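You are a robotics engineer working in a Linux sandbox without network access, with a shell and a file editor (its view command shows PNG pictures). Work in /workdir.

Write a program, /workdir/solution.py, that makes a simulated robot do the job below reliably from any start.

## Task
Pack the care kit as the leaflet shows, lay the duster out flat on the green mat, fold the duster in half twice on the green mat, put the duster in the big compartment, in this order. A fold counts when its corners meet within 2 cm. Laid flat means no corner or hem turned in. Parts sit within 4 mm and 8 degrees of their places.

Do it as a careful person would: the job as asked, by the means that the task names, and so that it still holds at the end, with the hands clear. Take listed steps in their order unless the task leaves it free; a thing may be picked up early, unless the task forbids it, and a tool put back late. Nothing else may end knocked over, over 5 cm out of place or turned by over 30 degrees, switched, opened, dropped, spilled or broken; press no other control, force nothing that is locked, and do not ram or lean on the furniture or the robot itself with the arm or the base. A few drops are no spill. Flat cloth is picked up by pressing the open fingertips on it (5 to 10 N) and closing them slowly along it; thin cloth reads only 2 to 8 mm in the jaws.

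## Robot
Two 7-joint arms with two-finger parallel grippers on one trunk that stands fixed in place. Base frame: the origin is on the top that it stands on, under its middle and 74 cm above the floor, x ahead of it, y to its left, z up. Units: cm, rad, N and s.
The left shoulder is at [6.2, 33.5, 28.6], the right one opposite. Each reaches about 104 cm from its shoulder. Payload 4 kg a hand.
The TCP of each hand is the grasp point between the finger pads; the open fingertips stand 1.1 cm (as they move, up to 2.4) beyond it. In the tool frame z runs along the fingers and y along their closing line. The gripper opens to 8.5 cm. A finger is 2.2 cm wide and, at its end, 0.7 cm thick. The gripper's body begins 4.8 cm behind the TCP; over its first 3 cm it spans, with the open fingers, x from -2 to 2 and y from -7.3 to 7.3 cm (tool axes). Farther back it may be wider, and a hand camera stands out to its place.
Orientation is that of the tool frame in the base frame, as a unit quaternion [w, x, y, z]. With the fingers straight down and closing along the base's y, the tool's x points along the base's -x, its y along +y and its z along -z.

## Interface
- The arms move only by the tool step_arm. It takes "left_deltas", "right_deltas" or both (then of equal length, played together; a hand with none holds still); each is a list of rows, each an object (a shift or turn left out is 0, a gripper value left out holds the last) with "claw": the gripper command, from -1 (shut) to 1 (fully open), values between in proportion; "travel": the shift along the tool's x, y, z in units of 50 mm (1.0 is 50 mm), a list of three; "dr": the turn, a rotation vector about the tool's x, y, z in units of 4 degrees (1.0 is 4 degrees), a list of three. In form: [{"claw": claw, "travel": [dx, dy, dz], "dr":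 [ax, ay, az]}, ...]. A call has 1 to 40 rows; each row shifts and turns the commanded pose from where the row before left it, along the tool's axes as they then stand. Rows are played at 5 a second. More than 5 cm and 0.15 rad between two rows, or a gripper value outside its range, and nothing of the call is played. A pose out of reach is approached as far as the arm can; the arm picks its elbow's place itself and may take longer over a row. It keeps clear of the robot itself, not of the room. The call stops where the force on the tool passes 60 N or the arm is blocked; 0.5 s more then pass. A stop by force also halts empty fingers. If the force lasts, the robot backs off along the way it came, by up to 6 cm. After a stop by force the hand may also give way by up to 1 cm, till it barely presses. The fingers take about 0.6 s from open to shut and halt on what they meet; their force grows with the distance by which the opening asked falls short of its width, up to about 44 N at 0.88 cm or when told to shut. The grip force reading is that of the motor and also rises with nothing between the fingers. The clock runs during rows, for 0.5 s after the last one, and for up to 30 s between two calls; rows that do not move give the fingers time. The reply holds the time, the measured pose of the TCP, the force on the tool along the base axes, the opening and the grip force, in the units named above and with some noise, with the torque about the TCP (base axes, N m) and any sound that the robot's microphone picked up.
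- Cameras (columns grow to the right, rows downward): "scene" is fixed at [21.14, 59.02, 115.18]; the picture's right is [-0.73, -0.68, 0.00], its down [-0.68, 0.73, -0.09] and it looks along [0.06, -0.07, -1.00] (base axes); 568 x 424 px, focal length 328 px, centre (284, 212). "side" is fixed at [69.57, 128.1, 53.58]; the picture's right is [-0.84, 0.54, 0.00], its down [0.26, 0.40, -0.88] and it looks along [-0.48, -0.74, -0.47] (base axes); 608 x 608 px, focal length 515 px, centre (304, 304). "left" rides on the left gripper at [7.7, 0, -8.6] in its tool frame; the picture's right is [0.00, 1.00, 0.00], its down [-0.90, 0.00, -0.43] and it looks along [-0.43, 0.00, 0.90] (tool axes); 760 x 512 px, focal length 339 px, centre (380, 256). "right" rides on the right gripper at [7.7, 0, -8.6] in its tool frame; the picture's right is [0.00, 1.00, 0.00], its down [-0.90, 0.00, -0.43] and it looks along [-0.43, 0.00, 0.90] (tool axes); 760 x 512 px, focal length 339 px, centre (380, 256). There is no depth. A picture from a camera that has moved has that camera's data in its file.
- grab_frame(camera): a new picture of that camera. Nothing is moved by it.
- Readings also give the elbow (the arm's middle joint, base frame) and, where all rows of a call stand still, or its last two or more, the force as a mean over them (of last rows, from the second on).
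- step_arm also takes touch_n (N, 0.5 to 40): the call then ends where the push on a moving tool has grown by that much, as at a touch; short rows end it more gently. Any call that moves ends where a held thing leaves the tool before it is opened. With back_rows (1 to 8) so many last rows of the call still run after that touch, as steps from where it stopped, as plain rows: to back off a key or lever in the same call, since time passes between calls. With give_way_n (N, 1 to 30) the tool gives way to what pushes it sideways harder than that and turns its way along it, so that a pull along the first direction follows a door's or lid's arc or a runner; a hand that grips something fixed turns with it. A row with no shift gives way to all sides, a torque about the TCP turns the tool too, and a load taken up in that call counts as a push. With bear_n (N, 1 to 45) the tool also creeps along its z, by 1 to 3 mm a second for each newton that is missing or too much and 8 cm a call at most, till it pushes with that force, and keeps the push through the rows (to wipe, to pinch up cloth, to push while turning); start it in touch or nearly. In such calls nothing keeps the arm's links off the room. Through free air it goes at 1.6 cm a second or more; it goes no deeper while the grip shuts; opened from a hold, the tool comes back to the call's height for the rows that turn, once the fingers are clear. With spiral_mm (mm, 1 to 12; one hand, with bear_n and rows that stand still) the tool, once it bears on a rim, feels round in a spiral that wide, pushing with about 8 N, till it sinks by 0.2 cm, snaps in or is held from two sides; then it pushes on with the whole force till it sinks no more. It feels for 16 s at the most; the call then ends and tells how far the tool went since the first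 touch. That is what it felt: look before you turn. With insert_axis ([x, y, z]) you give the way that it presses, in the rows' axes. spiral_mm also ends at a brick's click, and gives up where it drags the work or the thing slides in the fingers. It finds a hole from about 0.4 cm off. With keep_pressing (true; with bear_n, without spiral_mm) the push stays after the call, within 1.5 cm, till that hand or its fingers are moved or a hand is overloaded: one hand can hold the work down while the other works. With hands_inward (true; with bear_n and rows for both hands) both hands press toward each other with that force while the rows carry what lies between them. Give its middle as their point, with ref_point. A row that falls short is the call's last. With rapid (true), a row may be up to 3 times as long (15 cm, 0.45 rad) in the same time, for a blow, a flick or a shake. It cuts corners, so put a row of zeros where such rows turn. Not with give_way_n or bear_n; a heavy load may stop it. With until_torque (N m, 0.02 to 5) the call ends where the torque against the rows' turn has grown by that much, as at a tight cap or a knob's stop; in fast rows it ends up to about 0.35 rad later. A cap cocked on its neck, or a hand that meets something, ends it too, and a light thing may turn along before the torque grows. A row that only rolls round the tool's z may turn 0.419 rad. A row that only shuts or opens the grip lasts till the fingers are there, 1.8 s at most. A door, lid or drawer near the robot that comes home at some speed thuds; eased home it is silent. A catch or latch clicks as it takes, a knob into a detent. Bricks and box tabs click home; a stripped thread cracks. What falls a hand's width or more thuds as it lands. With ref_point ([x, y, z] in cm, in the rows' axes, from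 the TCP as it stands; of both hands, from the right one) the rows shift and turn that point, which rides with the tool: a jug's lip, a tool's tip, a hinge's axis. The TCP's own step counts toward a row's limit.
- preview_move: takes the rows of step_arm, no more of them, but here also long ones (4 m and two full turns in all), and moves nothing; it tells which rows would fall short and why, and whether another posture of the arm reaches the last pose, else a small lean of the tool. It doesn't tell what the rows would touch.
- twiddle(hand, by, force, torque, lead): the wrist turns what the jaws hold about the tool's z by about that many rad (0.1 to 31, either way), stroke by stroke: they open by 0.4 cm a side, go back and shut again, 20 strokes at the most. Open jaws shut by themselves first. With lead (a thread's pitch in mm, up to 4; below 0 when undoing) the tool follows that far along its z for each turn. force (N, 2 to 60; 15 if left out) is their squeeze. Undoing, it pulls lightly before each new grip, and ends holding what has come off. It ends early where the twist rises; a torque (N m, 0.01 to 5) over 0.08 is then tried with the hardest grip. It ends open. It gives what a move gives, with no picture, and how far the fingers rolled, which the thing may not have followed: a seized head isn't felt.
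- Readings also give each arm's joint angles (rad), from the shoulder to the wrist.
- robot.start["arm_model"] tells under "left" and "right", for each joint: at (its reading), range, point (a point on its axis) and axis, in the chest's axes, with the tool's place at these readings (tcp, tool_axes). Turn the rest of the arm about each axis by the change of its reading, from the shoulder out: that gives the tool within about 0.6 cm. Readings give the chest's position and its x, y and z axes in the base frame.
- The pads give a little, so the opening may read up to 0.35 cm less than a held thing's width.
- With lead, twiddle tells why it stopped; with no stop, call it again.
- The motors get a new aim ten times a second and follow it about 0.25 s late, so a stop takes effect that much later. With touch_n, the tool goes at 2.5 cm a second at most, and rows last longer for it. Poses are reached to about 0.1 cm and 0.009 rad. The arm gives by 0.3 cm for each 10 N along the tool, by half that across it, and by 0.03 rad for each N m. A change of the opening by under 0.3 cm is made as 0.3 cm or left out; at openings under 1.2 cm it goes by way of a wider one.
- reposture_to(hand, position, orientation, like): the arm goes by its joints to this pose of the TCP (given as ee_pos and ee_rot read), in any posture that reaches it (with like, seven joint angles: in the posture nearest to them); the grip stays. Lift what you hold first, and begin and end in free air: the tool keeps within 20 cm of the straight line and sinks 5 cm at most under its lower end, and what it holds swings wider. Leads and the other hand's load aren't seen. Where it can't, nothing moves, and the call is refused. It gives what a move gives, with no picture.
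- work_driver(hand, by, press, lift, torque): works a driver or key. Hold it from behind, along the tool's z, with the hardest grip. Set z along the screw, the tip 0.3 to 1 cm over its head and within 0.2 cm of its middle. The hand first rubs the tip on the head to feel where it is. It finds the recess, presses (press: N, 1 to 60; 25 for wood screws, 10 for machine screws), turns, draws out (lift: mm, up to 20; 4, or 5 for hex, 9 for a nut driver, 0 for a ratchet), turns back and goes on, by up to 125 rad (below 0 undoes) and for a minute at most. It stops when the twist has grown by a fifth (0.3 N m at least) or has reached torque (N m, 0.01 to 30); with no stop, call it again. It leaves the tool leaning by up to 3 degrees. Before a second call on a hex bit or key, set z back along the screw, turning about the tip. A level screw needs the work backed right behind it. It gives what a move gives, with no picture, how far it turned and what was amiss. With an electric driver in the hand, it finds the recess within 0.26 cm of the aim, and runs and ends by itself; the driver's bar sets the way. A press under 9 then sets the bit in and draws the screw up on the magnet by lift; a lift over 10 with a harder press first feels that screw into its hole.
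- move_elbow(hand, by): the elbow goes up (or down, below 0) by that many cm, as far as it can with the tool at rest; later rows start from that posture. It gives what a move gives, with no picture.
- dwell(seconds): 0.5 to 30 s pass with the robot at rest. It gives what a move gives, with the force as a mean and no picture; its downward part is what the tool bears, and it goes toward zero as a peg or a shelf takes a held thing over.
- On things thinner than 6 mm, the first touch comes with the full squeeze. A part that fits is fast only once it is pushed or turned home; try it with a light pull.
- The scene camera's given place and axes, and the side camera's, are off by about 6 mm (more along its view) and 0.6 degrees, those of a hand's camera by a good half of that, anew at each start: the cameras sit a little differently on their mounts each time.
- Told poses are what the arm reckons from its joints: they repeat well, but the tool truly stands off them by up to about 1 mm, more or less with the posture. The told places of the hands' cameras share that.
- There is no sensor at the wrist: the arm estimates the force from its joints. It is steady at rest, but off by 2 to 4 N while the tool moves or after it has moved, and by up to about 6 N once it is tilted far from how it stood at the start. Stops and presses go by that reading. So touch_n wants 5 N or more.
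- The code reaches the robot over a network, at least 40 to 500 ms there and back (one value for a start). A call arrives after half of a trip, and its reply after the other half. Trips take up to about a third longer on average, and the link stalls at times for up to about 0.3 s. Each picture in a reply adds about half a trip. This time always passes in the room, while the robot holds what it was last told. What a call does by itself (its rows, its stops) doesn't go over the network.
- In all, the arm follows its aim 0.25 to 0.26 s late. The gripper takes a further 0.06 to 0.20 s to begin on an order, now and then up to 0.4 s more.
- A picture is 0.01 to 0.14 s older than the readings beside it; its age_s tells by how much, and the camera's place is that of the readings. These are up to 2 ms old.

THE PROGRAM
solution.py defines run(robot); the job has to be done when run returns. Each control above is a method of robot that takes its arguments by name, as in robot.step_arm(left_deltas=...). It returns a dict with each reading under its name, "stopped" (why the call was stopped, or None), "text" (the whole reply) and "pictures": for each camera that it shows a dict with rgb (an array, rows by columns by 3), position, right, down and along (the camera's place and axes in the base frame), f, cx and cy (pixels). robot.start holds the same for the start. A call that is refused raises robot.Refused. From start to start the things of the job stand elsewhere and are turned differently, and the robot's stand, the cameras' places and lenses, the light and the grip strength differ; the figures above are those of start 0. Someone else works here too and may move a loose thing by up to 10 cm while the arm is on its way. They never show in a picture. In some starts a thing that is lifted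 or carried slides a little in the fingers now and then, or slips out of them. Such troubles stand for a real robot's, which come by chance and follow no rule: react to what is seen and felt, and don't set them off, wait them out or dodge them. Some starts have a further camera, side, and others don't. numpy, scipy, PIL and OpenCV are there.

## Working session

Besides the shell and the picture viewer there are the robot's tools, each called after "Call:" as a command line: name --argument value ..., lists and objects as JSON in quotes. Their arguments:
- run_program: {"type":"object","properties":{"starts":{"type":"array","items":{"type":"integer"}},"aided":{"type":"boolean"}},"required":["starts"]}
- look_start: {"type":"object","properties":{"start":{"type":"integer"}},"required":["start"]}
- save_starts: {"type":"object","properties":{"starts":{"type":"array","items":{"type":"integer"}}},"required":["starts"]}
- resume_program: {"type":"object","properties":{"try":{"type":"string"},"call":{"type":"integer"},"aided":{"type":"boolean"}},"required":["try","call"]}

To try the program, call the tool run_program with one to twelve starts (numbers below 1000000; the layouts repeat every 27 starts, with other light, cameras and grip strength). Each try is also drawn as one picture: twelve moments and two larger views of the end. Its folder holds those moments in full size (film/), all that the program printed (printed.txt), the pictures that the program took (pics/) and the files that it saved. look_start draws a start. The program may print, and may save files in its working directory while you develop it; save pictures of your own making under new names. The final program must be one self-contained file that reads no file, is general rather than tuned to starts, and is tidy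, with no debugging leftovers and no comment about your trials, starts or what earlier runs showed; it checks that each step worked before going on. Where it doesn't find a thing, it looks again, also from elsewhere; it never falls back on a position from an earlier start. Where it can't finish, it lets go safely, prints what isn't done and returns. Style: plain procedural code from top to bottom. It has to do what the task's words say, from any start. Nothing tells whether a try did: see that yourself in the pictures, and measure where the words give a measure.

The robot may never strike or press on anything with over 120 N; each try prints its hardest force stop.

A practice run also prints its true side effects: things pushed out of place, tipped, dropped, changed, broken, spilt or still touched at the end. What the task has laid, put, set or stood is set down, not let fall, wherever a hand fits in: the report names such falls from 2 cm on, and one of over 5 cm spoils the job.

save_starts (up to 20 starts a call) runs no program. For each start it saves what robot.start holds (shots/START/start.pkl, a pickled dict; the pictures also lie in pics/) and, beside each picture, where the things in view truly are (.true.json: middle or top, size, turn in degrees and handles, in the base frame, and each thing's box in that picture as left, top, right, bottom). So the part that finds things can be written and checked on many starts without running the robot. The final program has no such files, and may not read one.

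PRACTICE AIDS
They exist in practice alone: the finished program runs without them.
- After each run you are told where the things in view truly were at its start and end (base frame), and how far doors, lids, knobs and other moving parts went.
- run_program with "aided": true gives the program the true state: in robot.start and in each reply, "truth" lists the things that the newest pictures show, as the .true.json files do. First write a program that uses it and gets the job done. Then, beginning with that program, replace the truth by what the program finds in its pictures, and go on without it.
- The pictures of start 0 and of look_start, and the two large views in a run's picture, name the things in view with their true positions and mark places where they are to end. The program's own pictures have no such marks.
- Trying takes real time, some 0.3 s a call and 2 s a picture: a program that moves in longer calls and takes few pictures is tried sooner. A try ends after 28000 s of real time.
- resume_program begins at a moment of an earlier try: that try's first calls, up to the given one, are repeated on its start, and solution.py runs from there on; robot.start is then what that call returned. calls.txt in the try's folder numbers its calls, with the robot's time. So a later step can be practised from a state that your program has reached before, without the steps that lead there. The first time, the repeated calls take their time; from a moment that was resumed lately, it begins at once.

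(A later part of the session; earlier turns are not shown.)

```bash
cd /workdir; wc -l src/*.py; cat src/cloth.py
```

```text
  612 src/cloth.py
   22 src/head.py
   48 src/kin.py
  244 src/kit.py
   34 src/main.py
  272 src/motion.py
   35 src/move0.py
  328 src/pack.py
  118 src/see.py
 1713 total

# ---------------------------------------------------------------- seeing the duster
# An outline is a counter-clockwise ring of points, STEP apart. A tip is a convex corner of it.
SIDE, CELL, STEP = 29.8, 0.15, 0.25
ONE_LAYER, TWO_LAYERS, DEPTH = 0.1, 0.21, 2.5
PATIENCE = 2200  # seconds after which the duster is not opened out anew


def across(v):
    return np.array([-v[1], v[0]])


def park(hand):
    if not retreat(pose((32, -18), 22, -np.pi / 2) if hand == "right" else pose((20, 74), 28, -2.2), hand):
        raise Unfinished(f"the {hand} arm is stuck")


def overview(shift):
    """Two pictures from high over the table in front of the left arm, with the right arm out of the way."""
    park("right")
    views = []
    for spot, yaw in (((26, 18.5), -np.pi / 2), ((30, -20.5), -np.pi)):
        if not retreat(pose(S["shoulder"]["left"][:2] + spot + shift, 35, yaw), "left", gap=8.5):
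            raise Unfinished("the left arm is stuck")
        views.append(picture())
    return views


def map_of(views, colour, corner, size, z):
    """The cells of the plane at height z that have the colour in every view that shows them."""
    return np.fmin.reduce([from_above(view, mask_of(view, colour), corner, size, z, CELL) for view in views]) > 0.5


def largest_patch(mask):
    rings = cv2.findContours(np.uint8(mask), cv2.RETR_EXTERNAL, cv2.CHAIN_APPROX_NONE)[0]
    return max(rings, key=cv2.contourArea, default=np.zeros((1, 1, 2), np.int32))[:, 0, ::-1]


def find_mat():
    """Finds the middle of the green mat and the table's front edge."""
    for shift in ((0, 0), (7, 0), (4, 10)):
        views, corner = overview(shift), S["shoulder"]["left"][:2] - (20, 40)
        green, pale = [map_of(views, colour, corner, (90, 90), 0.1) for colour in ("mat", "table")]
        ring = largest_patch(cv2.morphologyEx(np.uint8(green), cv2.MORPH_OPEN, np.ones((9, 9))))
        low, high = ring.min(0), ring.max(0)
        beyond = pale[high[0] + 6:, low[1]:high[1] + 1].mean(1) < 0.5
        if np.all(np.abs((high - low) * CELL - 2 * MAT_HALF) < 2) and beyond.any():
            S["mat"], S["edge"] = corner + CELL * (low + high) / 2, corner[0] + CELL * (high[0] + 6 + beyond.argmax())
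            log("MAT", S["mat"], S["edge"], truth("green mat") and truth("green mat")["top"])  # DEV
            return
    raise Unfinished("the green mat was not found")


def outline_in(views, z):
    """The outline of the duster at the height z, on the table or in the big compartment, or None."""
    corner = np.array([0, S["mat"][1] - 56])
    size = (S["edge"] + 5, S["case"][1, 3] + CASE_SIZE[1] / 2 - corner[1])
    brown, orange, tan, bright = [map_of(views, colour, corner, size, z) for colour in ("brown", "orange", "tan", "bright")]
    cells = corner + CELL * np.dstack(np.indices(brown.shape))
    x, y = np.moveaxis((cells - S["case"][:2, 3]) @ S["case"][:2, :2], -1, 0)
    by_case = orange & ((x > DIVIDER_X) | (y < -CASE_SIZE[1] / 2)) | tan & (np.maximum(np.abs(x - COMPARTMENT[0]), np.abs(y)) < 8.7)
    mask = np.where(y > -CASE_SIZE[1] / 2 - 0.6, by_case, np.where(cells[..., 0] < S["edge"] - 0.4, brown, bright | orange))
    ring = corner + CELL * largest_patch(cv2.morphologyEx(np.uint8(mask), cv2.MORPH_OPEN, np.ones((3, 3))))
    if abs(area(ring)) < 40:
        return None
    ring = ndimage.gaussian_filter1d(ring[::int(np.sign(area(ring)))], 1.5, axis=0, mode="wrap")
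    run = np.r_[0, np.cumsum(np.linalg.norm(np.diff(ring, axis=0), axis=1))]
    return np.column_stack([np.interp(np.arange(0, run[-1], STEP), run, c) for c in ring.T])


def area(ring):
    return cv2.contourArea(ring.astype(np.float32), oriented=True)


def tips_on(ring):
    """The outline's tips, each with its index, point, angle, way into the cloth and the ways of its two sides."""
    def arm(sign, near, far):
        ways = np.roll(ring, -sign * far, 0) - np.roll(ring, -sign * near, 0)
        return np.arctan2(ways[:, 1], ways[:, 0])

    sharp = (arm(-1, 0, 10) - arm(1, 0, 10)) % (2 * np.pi)
    ahead, behind = arm(1, 3, 18), arm(-1, 3, 18)
    angle = (behind - ahead + 0.5) % (2 * np.pi) - 0.5
    peaks = np.flatnonzero((sharp == ndimage.minimum_filter1d(sharp, 21, mode="wrap")) & (sharp < 2.5))
    return [dict(k=k, at=ring[k], angle=angle[k], way=heading(ahead[k] + angle[k] / 2), ahead=heading(ahead[k]), behind=heading(behind[k]))
            for k in peaks]


def bow(ring, a, b):
    """How far the outline strays from the straight line on its way from one tip to another."""
    between = np.roll(ring, -a["k"], 0)[:(b["k"] - a["k"]) % len(ring) + 1]
    return np.abs((between - a["at"]) @ across(unit(b["at"] - a["at"]))).max()


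def look_at_compartment():
    views = [view_from(compartment() + shift, 24, yaw) for shift, yaw in (((0, 3), -np.pi / 2), ((-2, -6), -np.pi))]
    case_in(views)
    return views


def look_at_duster(z):
    """The duster's outline at the height z over what it lies on. Looks from elsewhere while it is not seen."""
    for shift in ((0, 0), (7, 0), (4, 10), (4, -8)):
        views = overview(shift)
        S["last views"] = views  # DEV
        ring = outline_in(views, z)
        if ring is None or ring[:, 1].min() > S["case"][1, 3] - CASE_SIZE[1] / 2 - 1:
            ring = outline_in(look_at_compartment(), z + FLOOR_Z - MAT_Z)
        if ring is not None:
            return ring
    raise Unfinished("the duster was not found")


def box_of(ring):
    """The corners of the four-sided figure that fits the outline's sides, counter-clockwise from the near right one."""
    corners = cv2.boxPoints(cv2.minAreaRect(ring.astype(np.float32))).astype(float)
    corners = corners[np.argsort(bearing((corners - corners.mean(0)).T))]
    for _ in range(2):
        lines = []
        for a, b in zip(corners, np.roll(corners, -1, 0)):
            along, off = (ring - a) @ (b - a) / np.sum((b - a) ** 2), (ring - a) @ across(unit(b - a))
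            side = ring[(np.abs(along - 0.5) < 0.4) & (np.abs(off) < 4)]
            line = cv2.fitLine(np.float32(side if len(side) > 9 else [a, b]), cv2.DIST_HUBER, 0.2, 0.01, 0.01).ravel()
            lines.append(np.r_[across(line[:2]), across(line[:2]) @ line[2:]])
        corners = np.array([np.linalg.lstsq(np.array([p, q])[:, :2], [p[2], q[2]], rcond=None)[0] for p, q in zip(np.roll(lines, 1, 0), lines)])
    return corners


def has_shape(ring, size, short, over, blunt):
    """Whether the outline is a rectangle of this size along x and y, with its sides short or over and its corners blunt by no more."""
    corners = box_of(ring)
    off = np.linalg.norm(np.roll(corners, -1, 0) - corners, axis=1) - np.tile(size, 2)
    log("shape?", size, area(ring) / np.prod(size), area(ring) / area(corners), off, distance.cdist(corners, ring).min(1))  # DEV
    bulge = -min(cv2.pointPolygonTest(np.float32(corners), tuple(point), True) for point in ring)
    return np.all([-off < short, off < over, distance.cdist(corners, ring).min(1) < blunt]) and bulge < 1 and area(ring) > 0.96 * area(corners)


def top_layer_off(view, corner, ways, z):
    """How far inside of the corner the topmost layer ends. The view shows its hems as fine steps in the brightness."""
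    cell, cells = 0.05, np.moveaxis(np.mgrid[-2:12:280j, -2:12:280j], 0, -1)
    uv = project(view, np.dstack([corner + cells @ ways, np.full(cells.shape[:2], z)]))
    mask, shade = sample(mask_of(view, "tan"), uv), np.log(np.nan_to_num(sample(view["img"], uv)[..., :2].sum(2)) + 0.02)
    cloth = ndimage.binary_fill_holes(mask > 0.5)
    inner = ndimage.binary_erosion(cloth, iterations=6, border_value=1)
    slopes = [ndimage.gaussian_filter(shade, 1.2, order=order) * inner for order in ((1, 0), (0, 1))]
    slopes = np.dstack([slope - ndimage.gaussian_filter(slope, 4) for slope in slopes])
    near, steps = np.moveaxis(np.mgrid[-12:13, -12:13], 0, -1), 0
    for normal in heading(np.arange(12) * np.pi / 12).T:
        line = np.exp(-(near @ normal) ** 2 - (near @ across(normal)) ** 2 / 72)
        steps = np.maximum(steps, np.abs(cv2.filter2D(slopes @ normal, -1, line)))
    grain = np.median(steps[inner]) if inner.any() else np.inf
    S["steps"] = steps / grain, cloth  # DEV
    ends, reach = np.isfinite(mask) & ~cloth | inner & (steps > 3.2 * grain), np.arange(0, 11.5, cell)
    rays = [ends[tuple(np.int32((2 + reach * heading(angle)[:, None]) / cell))] for angle in np.linspace(0.25, 1.32, 15)]
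    return np.percentile([reach[ray].max(initial=0) for ray in rays], 22)


def corners_meet(corners, spine):
    """Looks closely at the folded duster's open corner, given the angle toward which its last fold faces."""
    k = np.argmax(corners @ heading(spine + 0.75 * np.pi))
    ways = np.array([unit(corners[(k + step) % 4] - corners[k]) for step in (1, -1)])
    views = [view_from(corners[k] + 6 * ways.sum(0), 17, yaw) for yaw in (-np.pi, -np.pi / 2)]
    offs = [top_layer_off(view, corners[k], ways, surface(corners[k]) + 0.5) for view in views]
    log("CORNER VIEW", S["nkeep"], k, corners[k], offs); dus("corner")  # DEV
    return max(offs) < 1.7


def compartment():
    return carried(S["case"], np.r_[COMPARTMENT, 0])[:2]


def put_in(ring):
    return np.abs((ring - compartment()) @ S["case"][:2, :2]).max() < 9.4


# ---------------------------------------------------------------- handling the duster

def surface(point):
    return MAT_Z if np.all(np.abs(point - S["mat"]) < MAT_HALF) else ground_at(point)


def upright_at(point, z, yaw):
    return pose(point, z + TIP, yaw)


def low_pose(hand, point, z, yaw, beside, slack):
    """The easiest pose with both shut fingertips at the point and the height z, within about the slack of the yaw; its cost first."""
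    swing, lean = [a.ravel() for a in np.meshgrid(np.linspace(-1.2, 1.2, 17), np.linspace(-0.75, 0.75, 21))]
    way = heading(yaw + swing).T
    back = TIP * np.sin(lean) - np.clip(lean * 2, -0.5, 0.5)
    poses = np.column_stack([point - way * back[:, None], z + TIP * np.cos(lean) + 1.1 * np.abs(np.sin(lean)), yaw + swing, way * lean[:, None]])
    cost = 3 * strain(hand, poses, beside) + 3 * np.abs(lean) + 0.5 * np.abs(swing) + 4 * np.maximum(0, np.abs(swing) - slack)
    return cost.min(), poses[cost.argmin()]


def tipped(point, z, yaw, lean):
    """The pose with the shut fingertips at the point and the height z."""
    p = pose((0, 0), 0, yaw, lean)
    p[:3] = np.r_[point, z] - tips_of(p)
    return p


def scooping(point, z, yaw, lean, gap):
    """The pose, leaned along the closing line, with the lower fingertip at the point and the height z."""
    p = pose(point, z, yaw, lean)
    R = axes(p)
    p[:3] += gap / 2 * R[:, 1] * np.sign(R[2, 1]) - fingertips(gap) * R[:, 2]
    return p


def held():
    return [hand for hand in HANDS if ONE_LAYER < opening(hand) < 2]


def come_over(poses, height, gap):
    """Brings the hands to this height over the poses. Tells whether they got there."""
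    for hand in sorted(poses):
        fly(raised(poses[hand], height), hand, gap=gap)
    raise_elbows()
    return all(np.linalg.norm(tips_of(S["aim"][h]) - tips_of(raised(p, height))) < 3 for h, p in poses.items())


def come_down(poses, gap):
    """Brings the hands over the poses and down to them. Tells whether they got there."""
    legs = (10, 5), (3, 1.5, 0.6, 0)
    return come_over(poses, 10, gap) and all(move({h: [raised(p, z) for z in leg] for h, p in poses.items()}) for leg in legs)


def pinch(poses, gap):
    """Presses the open fingertips on the cloth, shuts them at the poses and lifts a little. Returns the hands that hold cloth."""
    gaps = gap * np.r_[1, np.linspace(1, 0, 7), 0, 0]
    paths = {h: [p + np.r_[(TIP - fingertips(g)) * axes(p)[:, 2], 0, 0, 0] for g in gaps] for h, p in poses.items()}
    if not come_down({h: raised(path[0], 0.2) for h, path in paths.items()}, gap):
        return []
    if not move(paths, gap=gaps, bear_n=7):
        grip(poses, 0)
    log("pinched", {h: (opening(h), force(h)[2], measured(h)[2] - poses[h][2]) for h in poses})  # DEV
    move({h: [raised(p, 2.5)] for h, p in poses.items()}, step=1)
    S["aim"].update({h: measured(h) for h in poses})
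    rel("lifted")  # DEV
    return held()


def let_go(hands, gap=3.0, sweeps=None):
    """Opens the fingers, sweeps the loose flap outward with them, draws them off along themselves and lifts the hands."""
    grip(hands, gap)
    if sweeps:
        move({h: [shifted(S["aim"][h], sweeps[h])] for h in hands}, step=1)
    back = {h: S["aim"][h] - np.r_[4 * axes(S["aim"][h])[:, 2], 0, 0, 0] for h in hands}
    glide({h: [p, raised(p, 6)] for h, p in back.items()}, step=2.5)


def set_down(hands):
    """Lowers what the hands still hold, over the free table, and lets go."""
    if held():
        spots = {h: tips_of(S["aim"][h])[:2] for h in held()}
        spots = {h: np.clip(spot, (14, 0), (S["edge"] - 8, S["mat"][1] + 12)) for h, spot in spots.items()}
        glide({h: [upright_at(spots[h], z, S["aim"][h][3]) for z in (tips_of(S["aim"][h])[2], surface(spots[h]) + 1.5)] for h in spots}, step=3)
    let_go(hands)


def span_now():
    return tips_of(S["aim"]["left"])[:2] - tips_of(S["aim"]["right"])[:2]


def stretch(most):
    """Moves the hands apart until the cloth between them is taut, to this span at most. Returns a span that leaves it a little slack."""
    more = max(0, most - np.linalg.norm(span_now()))
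    loose = move({h: [shifted(S["aim"][h], (0, SIGN[h] * more / 2))] for h in HANDS}, step=0.4, touch_n=6)
    log("stretched", most - more, np.linalg.norm(span_now()), {h: (force(h), opening(h)) for h in HANDS}, S["reply"]["stopped"])  # DEV
    return np.linalg.norm(span_now()) - (0 if loose else 1)


# ---------------------------------------------------------------- opening the duster out
# What trails last when hanging cloth is drawn onto the table is a corner. With one corner held and any other spot, it is the next corner.

def easy_yaw(yaw):
    return np.clip(yaw, -4.0, -0.6)


def trail(hand):
    """Lets the duster hang from one hand and draws it down along the table, toward that hand's side. Tells whether that went well."""
    let_go([other(hand)])
    park(other(hand))
    now, way = S["aim"][hand], ((-19, 38), (-16, 32), (-5, 17), (14, 3), (20, 1.5))
    path = [upright_at((29, min(S["mat"][1] - 14, 29) + SIGN[hand] * y), z, easy_yaw(now[3])) for y, z in way]
    return glide({hand: [upright_at((29, now[1]), max(now[2], 24), now[3])] + path}, step=3.5)


def spread():
    """Lets the duster hang taut between the hands and draws it over the table's front edge toward the robot. Tells whether both held on."""
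    line, middle = span_now(), np.mean([tips_of(S["aim"][h])[:2] for h in HANDS], axis=0)
    span, turn, edge = np.linalg.norm(line), wrap(np.pi / 2 - bearing(line)), S["edge"]
    hang, yaws = np.array([edge - 9, S["mat"][1] - 13]), {h: (S["aim"][h][3], easy_yaw(S["aim"][h][3] + turn)) for h in HANDS}
< truncated lines 306-354 >
...   return outline_in(views, 0.4)


def open_out(ring, trailing):
    """Hand over hand: one hand keeps its hold while the other takes the corner that trails, until a whole hem lies on the far side."""
    hand, misses, spreads = "left", 0, 0
    for _ in range(14):
        p = plan_pinch(hand, ring, trailing, misses) if spreads < 2 and misses < 2 else None
        show(hand if p is not None else "none", ring, tips_on(ring), S.get("chosen"))  # DEV
        if p is not None:
            misses = 0 if hand in pinch({hand: p}, 3.8 + misses) else misses + 1
        if len(held()) == 2 and spread():
            trailing, spreads = np.array([1, 0]), spreads + 1
            hand = hand if opening(hand) > max(0.38, opening(other(hand))) else other(hand)
        elif not held() or p is None and not spreads + misses:
            break
        elif p is None or not misses:
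            hand = other(held()[0])
            trailing, misses, spreads = np.array([0, SIGN[hand]]), 0, 0
            if not trail(other(hand)):
                break
            dus("trailed")  # DEV
        ring = look_beside(hand)
        seen(ring, 0, False)  # DEV
        if ring is None or far_hem(ring, 0.35 * spreads) or S["reply"]["clock"] > PATIENCE:
            break
    set_down(HANDS)


# ---------------------------------------------------------------- laying the duster flat
# A pinch creases the cloth, and a creased corner stays turned in. So the corners are slid over the table's edge and taken by their faces.

def far_hem(ring, slack):
    """The tips at the ends of a whole hem on the duster's far side, for each hand; or None. Slack, from 0 to 1, makes the test milder."""
    for a, b in itertools.permutations(tips_on(ring), 2):
        line = b["at"] - a["at"]
        square = all(abs(tip["angle"] - 1.53) < 0.35 + 0.4 * slack for tip in (a, b))
        whole = 25.5 - slack < np.linalg.norm(line) < 31.5 and bow(ring, a, b) < 2.9 + 0.4 * slack
        if square and whole and unit(line)[1] > 0.75 - 0.17 * slack and area(ring) > (0.45 - 0.03 * slack) * SIDE ** 2:
            S["chosen"] = {"right": a, "left": b}  # DEV
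            return {"right": a, "left": b}
    corners = box_of(ring)
    line = corners[2] - corners[1]
    if area(ring) > 0.65 * SIDE ** 2 and abs(np.linalg.norm(line) - SIDE) < 1.5 and distance.cdist(corners[1:3], ring).min(1).max() < 2.5:
        S["chosen"] = {}  # DEV
        return {h: dict(at=corners[k], way=unit(across(line) - SIGN[h] * line)) for h, k in (("right", 1), ("left", 2))}
    return None


def slide(starts, goals, turns):
    """Both hands press on the duster at their starts and slide it to their goals, each turning by so much."""
    shares = np.r_[0, 0, 0, np.linspace(0, 1, 2 + int(max(np.linalg.norm(goals[h] - starts[h]) for h in HANDS) / 0.8))]
    spots = {h: starts[h] + shares[:, None] * (goals[h] - starts[h]) for h in HANDS}
    marks = [both_eased({h: upright_at(spots[h][k], surface(spots[h][k]) + 0.3, (t - 1) * turns[h] - np.pi / 2) for h in HANDS})
             for k, t in enumerate(shares)]
    if come_down(marks[0], 0):
        move({h: [mark[h] for mark in marks] for h in HANDS}, step=1.2, bear_n=8)
    dus("slid")  # DEV
    glide({h: [raised(S["aim"][h], 9)] for h in HANDS}, step=3)


def slide_hem(hem, beyond):
    """Slides the hem's corners to so far beyond the table's front edge, well away from the case, and draws it straight."""
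    starts = {h: tip["at"] + 6.4 * tip["way"] for h, tip in hem.items()}
    y = np.clip(np.mean(list(starts.values()), axis=0)[1], 28, S["mat"][1] - 9.5)
    slide(starts, {h: np.array([S["edge"] + beyond - 4.5, y + 10.1 * SIGN[h]]) for h in HANDS},
          {h: np.clip(wrap(bearing((-1, -SIGN[h])) - bearing(hem[h]["way"])), -0.9, 0.9) for h in HANDS})


def at_edge(hand, y, z, gap):
    """The pose that points along the table's front edge, with the lower fingertip at this y and z, and the closer to the edge the lower it is."""
    back = SIGN[hand] * (np.pi / 2 - 0.25)
    return scooping((S["edge"] + 1.7 + 0.06 * z, y), z, back - np.pi / 2, -1.05 * heading(back), gap)


def take_corners(ring, width):
    """Each hand comes from its side and shuts on the corner that hangs over the table's edge. Tells whether both hold."""
    rim = ring[np.abs(ring[:, 0] - S["edge"] + 0.5) < 1, 1]
    log("rim", rim.min(initial=99), rim.max(initial=0))  # DEV
    if not len(rim) or not 0.8 < np.ptp(rim) / width < 1.15:
        return False
    sides, gaps = {"right": rim.min(), "left": rim.max()}, np.r_[np.linspace(8.5, 0, 10), 0, 0]
    outside = {h: at_edge(h, sides[h] + 2.5 * SIGN[h], -5, 8.5) for h in HANDS}
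    if come_over(outside, 14, 8.5) and move({h: [outside[h], shifted(outside[h], (0, -(2.5 + DEPTH) * SIGN[h]))] for h in HANDS}, step=1.5):
        move({h: [at_edge(h, sides[h] - DEPTH * SIGN[h], 0.2 - 5.2 * gap / 8.5, gap) for gap in gaps] for h in HANDS}, gap=gaps)
    rel("corners")  # DEV
    if len(held()) < 2:
        let_go(HANDS)
    return len(held()) == 2


def rolled(hand, point, z, roll, lean):
    """The pose of a hand that holds a corner from its side, turned over by the share roll, from 0 to 1."""
    return tipped(point, z, (SIGN[hand] * (0.5 - roll) - 0.5) * np.pi, (0, -SIGN[hand] * lean))


def turn_over():
    """Lifts the duster by its far corners, lets it hang and draws it over the table's edge onto the mat. Tells whether both held on.

    The hands end as flat as the left arm's column and the packed case allow, so as not to crease the corners.
    """
    move({h: [raised(S["aim"][h], 4)] for h in HANDS}, step=1.5)
    span, edge, y = stretch(SIDE - 2 * DEPTH - 0.5), S["edge"], min(S["mat"][1] - 2.5, 43.5)

    def at(hand, x, y, z, roll, lean, slack=0):
        return rolled(hand, (x, y + SIGN[hand] * (span / 2 - slack)), z, roll, lean)

    ends = np.array(list(itertools.product(np.arange(12, 20, 0.5), (0.9, 1.0, 1.08))))
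    hard = strain("right", np.array([at("right", x, y, 1.8, 0.95, lean) for x, lean in ends]), S["aim"]["left"])
    end, right = ends[np.argmin(hard + 0.3 * ends[:, 0] + 0.1 * ends[:, 1])]
    points = obstacles(None)
    left = max((lean for lean in np.arange(0.3, 0.9, 0.05) if room_for(at("left", end, y, 2.7, 0.95, lean, 0.7), 2.5, points) > 1.4), default=0.3)
    log("turn over", span, end, right, hard.min(), left)  # DEV
    way = [(edge - 1, tips_of(S["aim"]["left"])[1] - span / 2, 12, 0.2, 1), (edge - 4, y, 24, 0.4, 0.95), (edge - 4, y, 32, 0.5, 0.9),
           (edge + 3, y, 31, 0.5, 0.9), (edge + 1, y, 20, 0.5, 0.9), (edge - 9, y, 9, 0.7, 0.8)]
    lasts = {"left": [(end + 9, y, 4.5, 0.9, left, 0.3), (end, y, 2.7, 0.95, left, 0.7)], "right": [(end + 9, y, 4, 0.9, right), (end, y, 1.8, 0.95, right)]}
    return len(held()) == 2 and glide({h: [at(h, *mark) for mark in way + lasts[h]] for h in HANDS}, step=3)


def lay_flat(hem):
    """Lays the duster out by its far hem. What hangs over the table's edge cannot be seen, so it is drawn back first."""
    for overhang in (2.5, 2.1, 2.1):
        if hem and max(tip["at"][0] for tip in hem.values()) > S["edge"] - 0.7:
            slide_hem(hem, -6)
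            hem = far_hem(look_at_duster(0.3), 1)
        elif hem:
            slide_hem(hem, overhang)
            ring = look_at_duster(0.2)
            show("slid", ring, tips_on(ring))  # DEV
            if take_corners(ring, SIDE):
                if turn_over():
                    dus("laid")  # DEV
                    let_go(HANDS, 2.5)
                else:
                    if held():
                        trail(held()[0])
                    set_down(HANDS)
            return


def off_mat(corners):
    """By how much the flat duster is off the mat, beyond what the left arm's column forces."""
    farthest = np.maximum(S["mat"] + MAT_HALF, (S["shoulder"]["left"][0] + 5.3 + SIDE, 0))
    return np.max([S["mat"] - MAT_HALF - corners, corners - farthest])


# ---------------------------------------------------------------- folding

def side_tip(corners, k):
    """The middle of the side that follows the corner k, and the way into the cloth from there."""
    a, b = corners[k], corners[(k + 1) % 4]
    return (a + b) / 2, across(unit(b - a))


def first_fold(corners):
    """Both hands lift the duster by the ends of its middle line, turn it, and draw the two hanging halves down together on the mat.

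    The strip then lies with its closed side to the right and one end over the table's edge, ready for the second fold.
    """
    right, left = [far + unit(near - far) * (SIDE + np.linalg.norm(near - far)) / 4 for near, far in (corners[:2], corners[:1:-1])]
    way, half = unit(left - right), np.linalg.norm(left - right) / 2 - 1.4
    poses = {"left": low_pose("left", left - 1.4 * way, MAT_Z, bearing(-way) - np.pi, S["aim"]["right"], 0)[1]}
    poses["right"] = low_pose("right", right + 1.4 * way, MAT_Z, bearing(-way), poses["left"], 0)[1]
    drop, start, hems = SIDE / 2 - 2.5, (left + right) / 2, np.array([S["edge"] + 2.7 - SIDE / 2, S["mat"][1] - 1.5])
    off_column = np.arcsin(np.clip((29 - hems[0] + half) / (WRIST + TIP), 0, 0.5))

    def at(hand, middle, z, share, lean):
        turn = share * np.pi / 2
        return tipped(middle + SIGN[hand] * half * heading(np.pi / 2 + turn), z, turn - np.pi * (1 + SIGN[hand] / 2),
                      (-share * off_column * (hand == "left"), lean))

    turning = [(start + t * (hems + (0, 6) - start), drop + 3, t, 0) for t in np.linspace(0, 1, 5)]
    laying = [(hems - (0, y), z, 1, lean) for y, z, lean in ((-5, drop + 0.6, 0), (3.5, drop - 2.5, 0.2), (0.8 * drop, 0.3 * drop, 0.5), (drop, 1.3, 0.6))]
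    if len(pinch(poses, 3.5)) == 2 and glide({h: [at(h, *mark) for mark in turning + laying] for h in HANDS}, step=2.5):
        dus("laid")  # DEV
        let_go(HANDS, 2.5, {h: (0, -2) for h in HANDS})
    else:
        set_down(HANDS)


def second_fold(ring):
    """Both hands take the strip's end that hangs over the table's edge, and turn it over onto the near end."""
    corners = box_of(ring)
    along = unit(corners[1] - corners[0])
    if not take_corners(ring, SIDE / 2) or opening("left") < TWO_LAYERS:
        return let_go(HANDS) if held() else None
    paths = {}
    for hand in HANDS:
        start = tips_of(S["aim"][hand])[:2]
        shift = (SIDE - 2 * (start - corners[0]) @ along) * along
        paths[hand] = [rolled(hand, start + t * shift, z, roll, 1.05) for t, z, roll in
                       ((0, 3, 0.1), (0.15, 7, 0.25), (0.4, 9.5, 0.45), (0.65, 8.5, 0.65), (0.87, 5, 0.82), (1, 2, 0.93))]
    if glide(paths, step=2) or all(np.linalg.norm(tips_of(S["aim"][h]) - tips_of(paths[h][-1])) < 3 for h in HANDS):
        dus("held")  # DEV
        let_go(HANDS, 2.2)
    else:
        set_down(HANDS)


def put_away(corners, spine):
    """The left hand grips all layers at the last fold, on the side that faces about toward the angle spine.

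    The upper finger comes straight down on them, so that they stay in line, while the lower one sweeps along the mat.
    The hand then draws the duster over the wall into the big compartment. Returns the angle toward which that side then faces.
    """
    start, way = min((side_tip(corners, k) for k in range(4)), key=lambda side: side[1] @ heading(spine))
    spine, point, middle, lean = bearing(-way), start + 1.1 * way, compartment(), 0.5
    gaps = 4.4 * np.r_[1, np.linspace(1, 0, 10), 0, 0]
    closing = [scooping(point - gap * np.cos(lean) * way, surface(start) + z, spine - np.pi / 2, lean * way, gap)
               for gap, z in zip(np.maximum(gaps, 0.8), np.interp(gaps, (0, 2), (0.69, 0.39)))]
    marks = [(point - 0.5 * way, surface(start) + 2.3, 0), (point - 1.5 * way + (0, 3), 3.8, 0.3), (point - 0.5 * way + (0, 8), 4.8, 0.7)]
    marks = [mark for k, mark in enumerate(marks) if k == 0 or mark[0][1] < middle[1] - 8]
    marks += [(middle + (0, y), z, 1) for y, z in ((-19, 6), (-6, 6), (1, 4.5)) if middle[1] + y > marks[-1][0][1] + 2] + [(middle + (0, 6.3), 2.3, 1)]
    turns = [spine + t * (np.pi / 2 - spine) for _, _, t in marks]
    path = [tipped(spot, z, turn - np.pi / 2, -lean * heading(turn)) for (spot, z, _), turn in zip(marks, turns)]
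    if room_for(closing[0], gaps[0], obstacles(None)) < 0.1:
        return spine
    if come_down({"left": closing[0]}, gaps[0]):
        move({"left": closing}, gap=gaps)
        dus("scooped"); rel("scooped")  # DEV
    if held() and glide({"left": path}, step=1.8):
        dus("put")  # DEV
        let_go(["left"], 2.4)
    else:
        set_down(["left"])
    return S["aim"]["left"][3] + np.pi / 2


def duster_job():
    """Takes the next step that the duster's look calls for, until it lies folded twice in the big compartment."""
    folds, spine, steps = 0, 0, []
    while True:
        ring = look_at_duster(0.4 + 0.3 * folds)
        corners = box_of(ring)
        seen(ring, folds, False)  # DEV
        tries = collections.Counter(itertools.takewhile(lambda step: step is not open_out, steps[::-1]))
        blunt = np.array([0.9, 1.15, 1.15, 0.8]) + np.clip(0.1 * (steps.count(lay_flat) - 2), 0, 0.4)
        flat = has_shape(ring, (SIDE, SIDE), 1.5, 1.2, blunt) and off_mat(corners) < 2.5
        strip = folds > 0 and has_shape(ring, (SIDE, SIDE / 2), (5, 1.5, 5, 1.5), (1, 0.9, 1, 0.7), (1.3, 2, 2, 1.6)) and corners_meet(corners, 0)
        packet = folds == 2 and has_shape(ring, (SIDE / 2, SIDE / 2), 2, 1.1, 1.4) and corners_meet(corners, spine)
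        if packet and put_in(ring):
            show("done", ring)  # DEV
            return
        if packet and tries[put_away] < 4:
            report("The duster lies folded twice. Putting it in the big compartment.")
            show("put", ring)  # DEV
            look_at_compartment()
            spine, step = put_away(corners, spine), put_away
        elif strip and tries[second_fold] < 2:
            report("The duster lies folded once. Folding it again.")
            show("fold2", ring)  # DEV
            second_fold(ring)
            folds, spine, step = 2, 0, second_fold
        elif flat and tries[first_fold] < 3:
            report("The duster lies flat on the mat. Folding it.")
            show("fold1", ring)  # DEV
            first_fold(corners)
            folds, step = 1, first_fold
        elif far_hem(ring, 1) and tries[lay_flat] < (7 if area(ring) > 0.65 * SIDE ** 2 else not folds):
            report("Laying the duster flat by its far hem.")
            show("hem", ring, tips_on(ring), S["chosen"])  # DEV
            lay_flat(far_hem(ring, 1))
            folds, step = 0, lay_flat
        elif S["reply"]["clock"] < PATIENCE:
            report("Opening the duster out.")
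            open_out(ring, heading(spine + 0.75 * np.pi) if folds == 2 else np.array([0, folds]))
            folds, step = 0, open_out
        else:
            raise Unfinished("the duster would not lie as it should")
        steps.append(step)
```

```bash
cd /workdir; cat dev/e36.py; cat dev/vars36.py; cat src/main.py; cat src/head.py
```

```text
exec(open("/workdir/dev/vars36.py").read())
def shot(tag):
    cv2.imwrite(f"s_{tag}.png",np.hstack([snap(h)["rgb"][:,:,::-1] for h in HANDS]))
def where(tag):
    c=true_corners(); o={}
    for h in HANDS:
        T=tool_place(measured(h)); k=np.argmin(np.linalg.norm(c-T[:3,3],axis=1)); o[h]=(c[k]-[45.3,0,0],carried(np.linalg.inv(T),c[k]),opening(h),force(h))
    log("AT",tag,o)
def run(robot):
    v=bench(robot,v_run); S.update(parts={n:pocket_place(n) for n in PARTS},packed=[],missed=[],limit=1e9)
    sides=v_sides
    def at(h,x,depth,z,gap):
        back=SIGN[h]*(np.pi/2-v["yaw"])
        return scooping((S["edge"]+x,sides[h]-depth*SIGN[h]),z,back-np.pi/2,-v.get("lean",1.05)*heading(back),gap)
    way=v["way"]; x,d,z,g=way[0]
    come_over({h:at(h,x+0.5,-2.5,z,g) for h in HANDS},14,g)
    move({h:[at(h,x+0.5,-2.5,z,g),at(h,*way[0])] for h in HANDS},step=1.5); where("in"); shot("a")
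    for k,(a,b) in enumerate(zip(way,way[1:])):
        m=np.linspace(a,b,3)[1:]
        move({h:[at(h,*w) for w in m] for h in HANDS},gap=m[:,3]); where(k)
        if k==len(way)-3: shot("b")
    grip(HANDS,0); where("shut"); shot("c")
    if v.get("lay",1) and len(held())==2:
        turn_over(); where("over"); let_go(HANDS,2.5); dus("laid"); cv2.imwrite("s_d.png",snap("scene")["rgb"][:,:,::-1])
v_run="084_start315"; v_sides=dict(right=18.82,left=48.35)
VARS=[dict(yaw=0.12,way=[(1.25,2.9,-5.2,8.5),(1.25,2.9,-4.0,7),(1.45,2.8,-3.0,5.3),(1.8,2.6,-2.0,3.7),(1.9,2.5,-0.9,1.8),(1.7,2.5,0.2,0)])]

# ---------------------------------------------------------------- the job

def give_up():
    """Sets down what the hands hold, over the mat where that is known, and lifts them clear."""
    for hand in HANDS:
        if 0.12 < opening(hand) < 5 and S["reply"][hand + "_gripper_force"] > 5:
            now = S["aim"][hand]
            spot = work_spot() if hand == "left" and "mat" in S else now[:2]
            fly(pose(spot, max(now[2], CLEAR_Z + 2.5), now[3]), hand)
            move({hand: [raised(S["aim"][hand], TIP + 0.5 - S["aim"][hand][2])]}, step=0.5, touch_n=6)
        grip([hand], min(8.5, opening(hand) + 2))
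        glide({hand: [raised(S["aim"][hand], max(0, 20 - S["aim"][hand][2]))]})


def run(robot):
    robot = Counted(robot)  # DEV
    begin(robot)
    S.update(parts={}, packed=[], missed=[])
    S["limit"] = LIMIT  # DEV
    undone = ["packing the kit", "laying out, folding and putting away the duster", "the last check of the kit"]
    try:
        park("right")
        note_parts(find_case())
        find_mat()
        for step in (pack_kit, duster_job, pack_kit):
            step()
            log("STEP DONE", step.__name__)  # DEV
            undone.pop(0)
        report("Done: the kit is packed, and the duster lies folded twice in the big compartment.")
    except (Unfinished, robot.Refused) as trouble:
        report(f"Stopped, as {trouble}. Not done: {'; '.join(undone)}.")
        with contextlib.suppress(robot.Refused):
            give_up()
import collections
import contextlib
import functools
import itertools

import cv2
import numpy as np
from scipy import ndimage, optimize
from scipy.spatial import distance
from scipy.spatial.transform import Rotation

HANDS = ("left", "right")
SIGN = {"left": 1, "right": -1}
S = {}


class Unfinished(Exception):
    """A step that could not be done."""


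def report(text):
    print(f"{S['reply']['clock']:4.0f} s  {text}")
```

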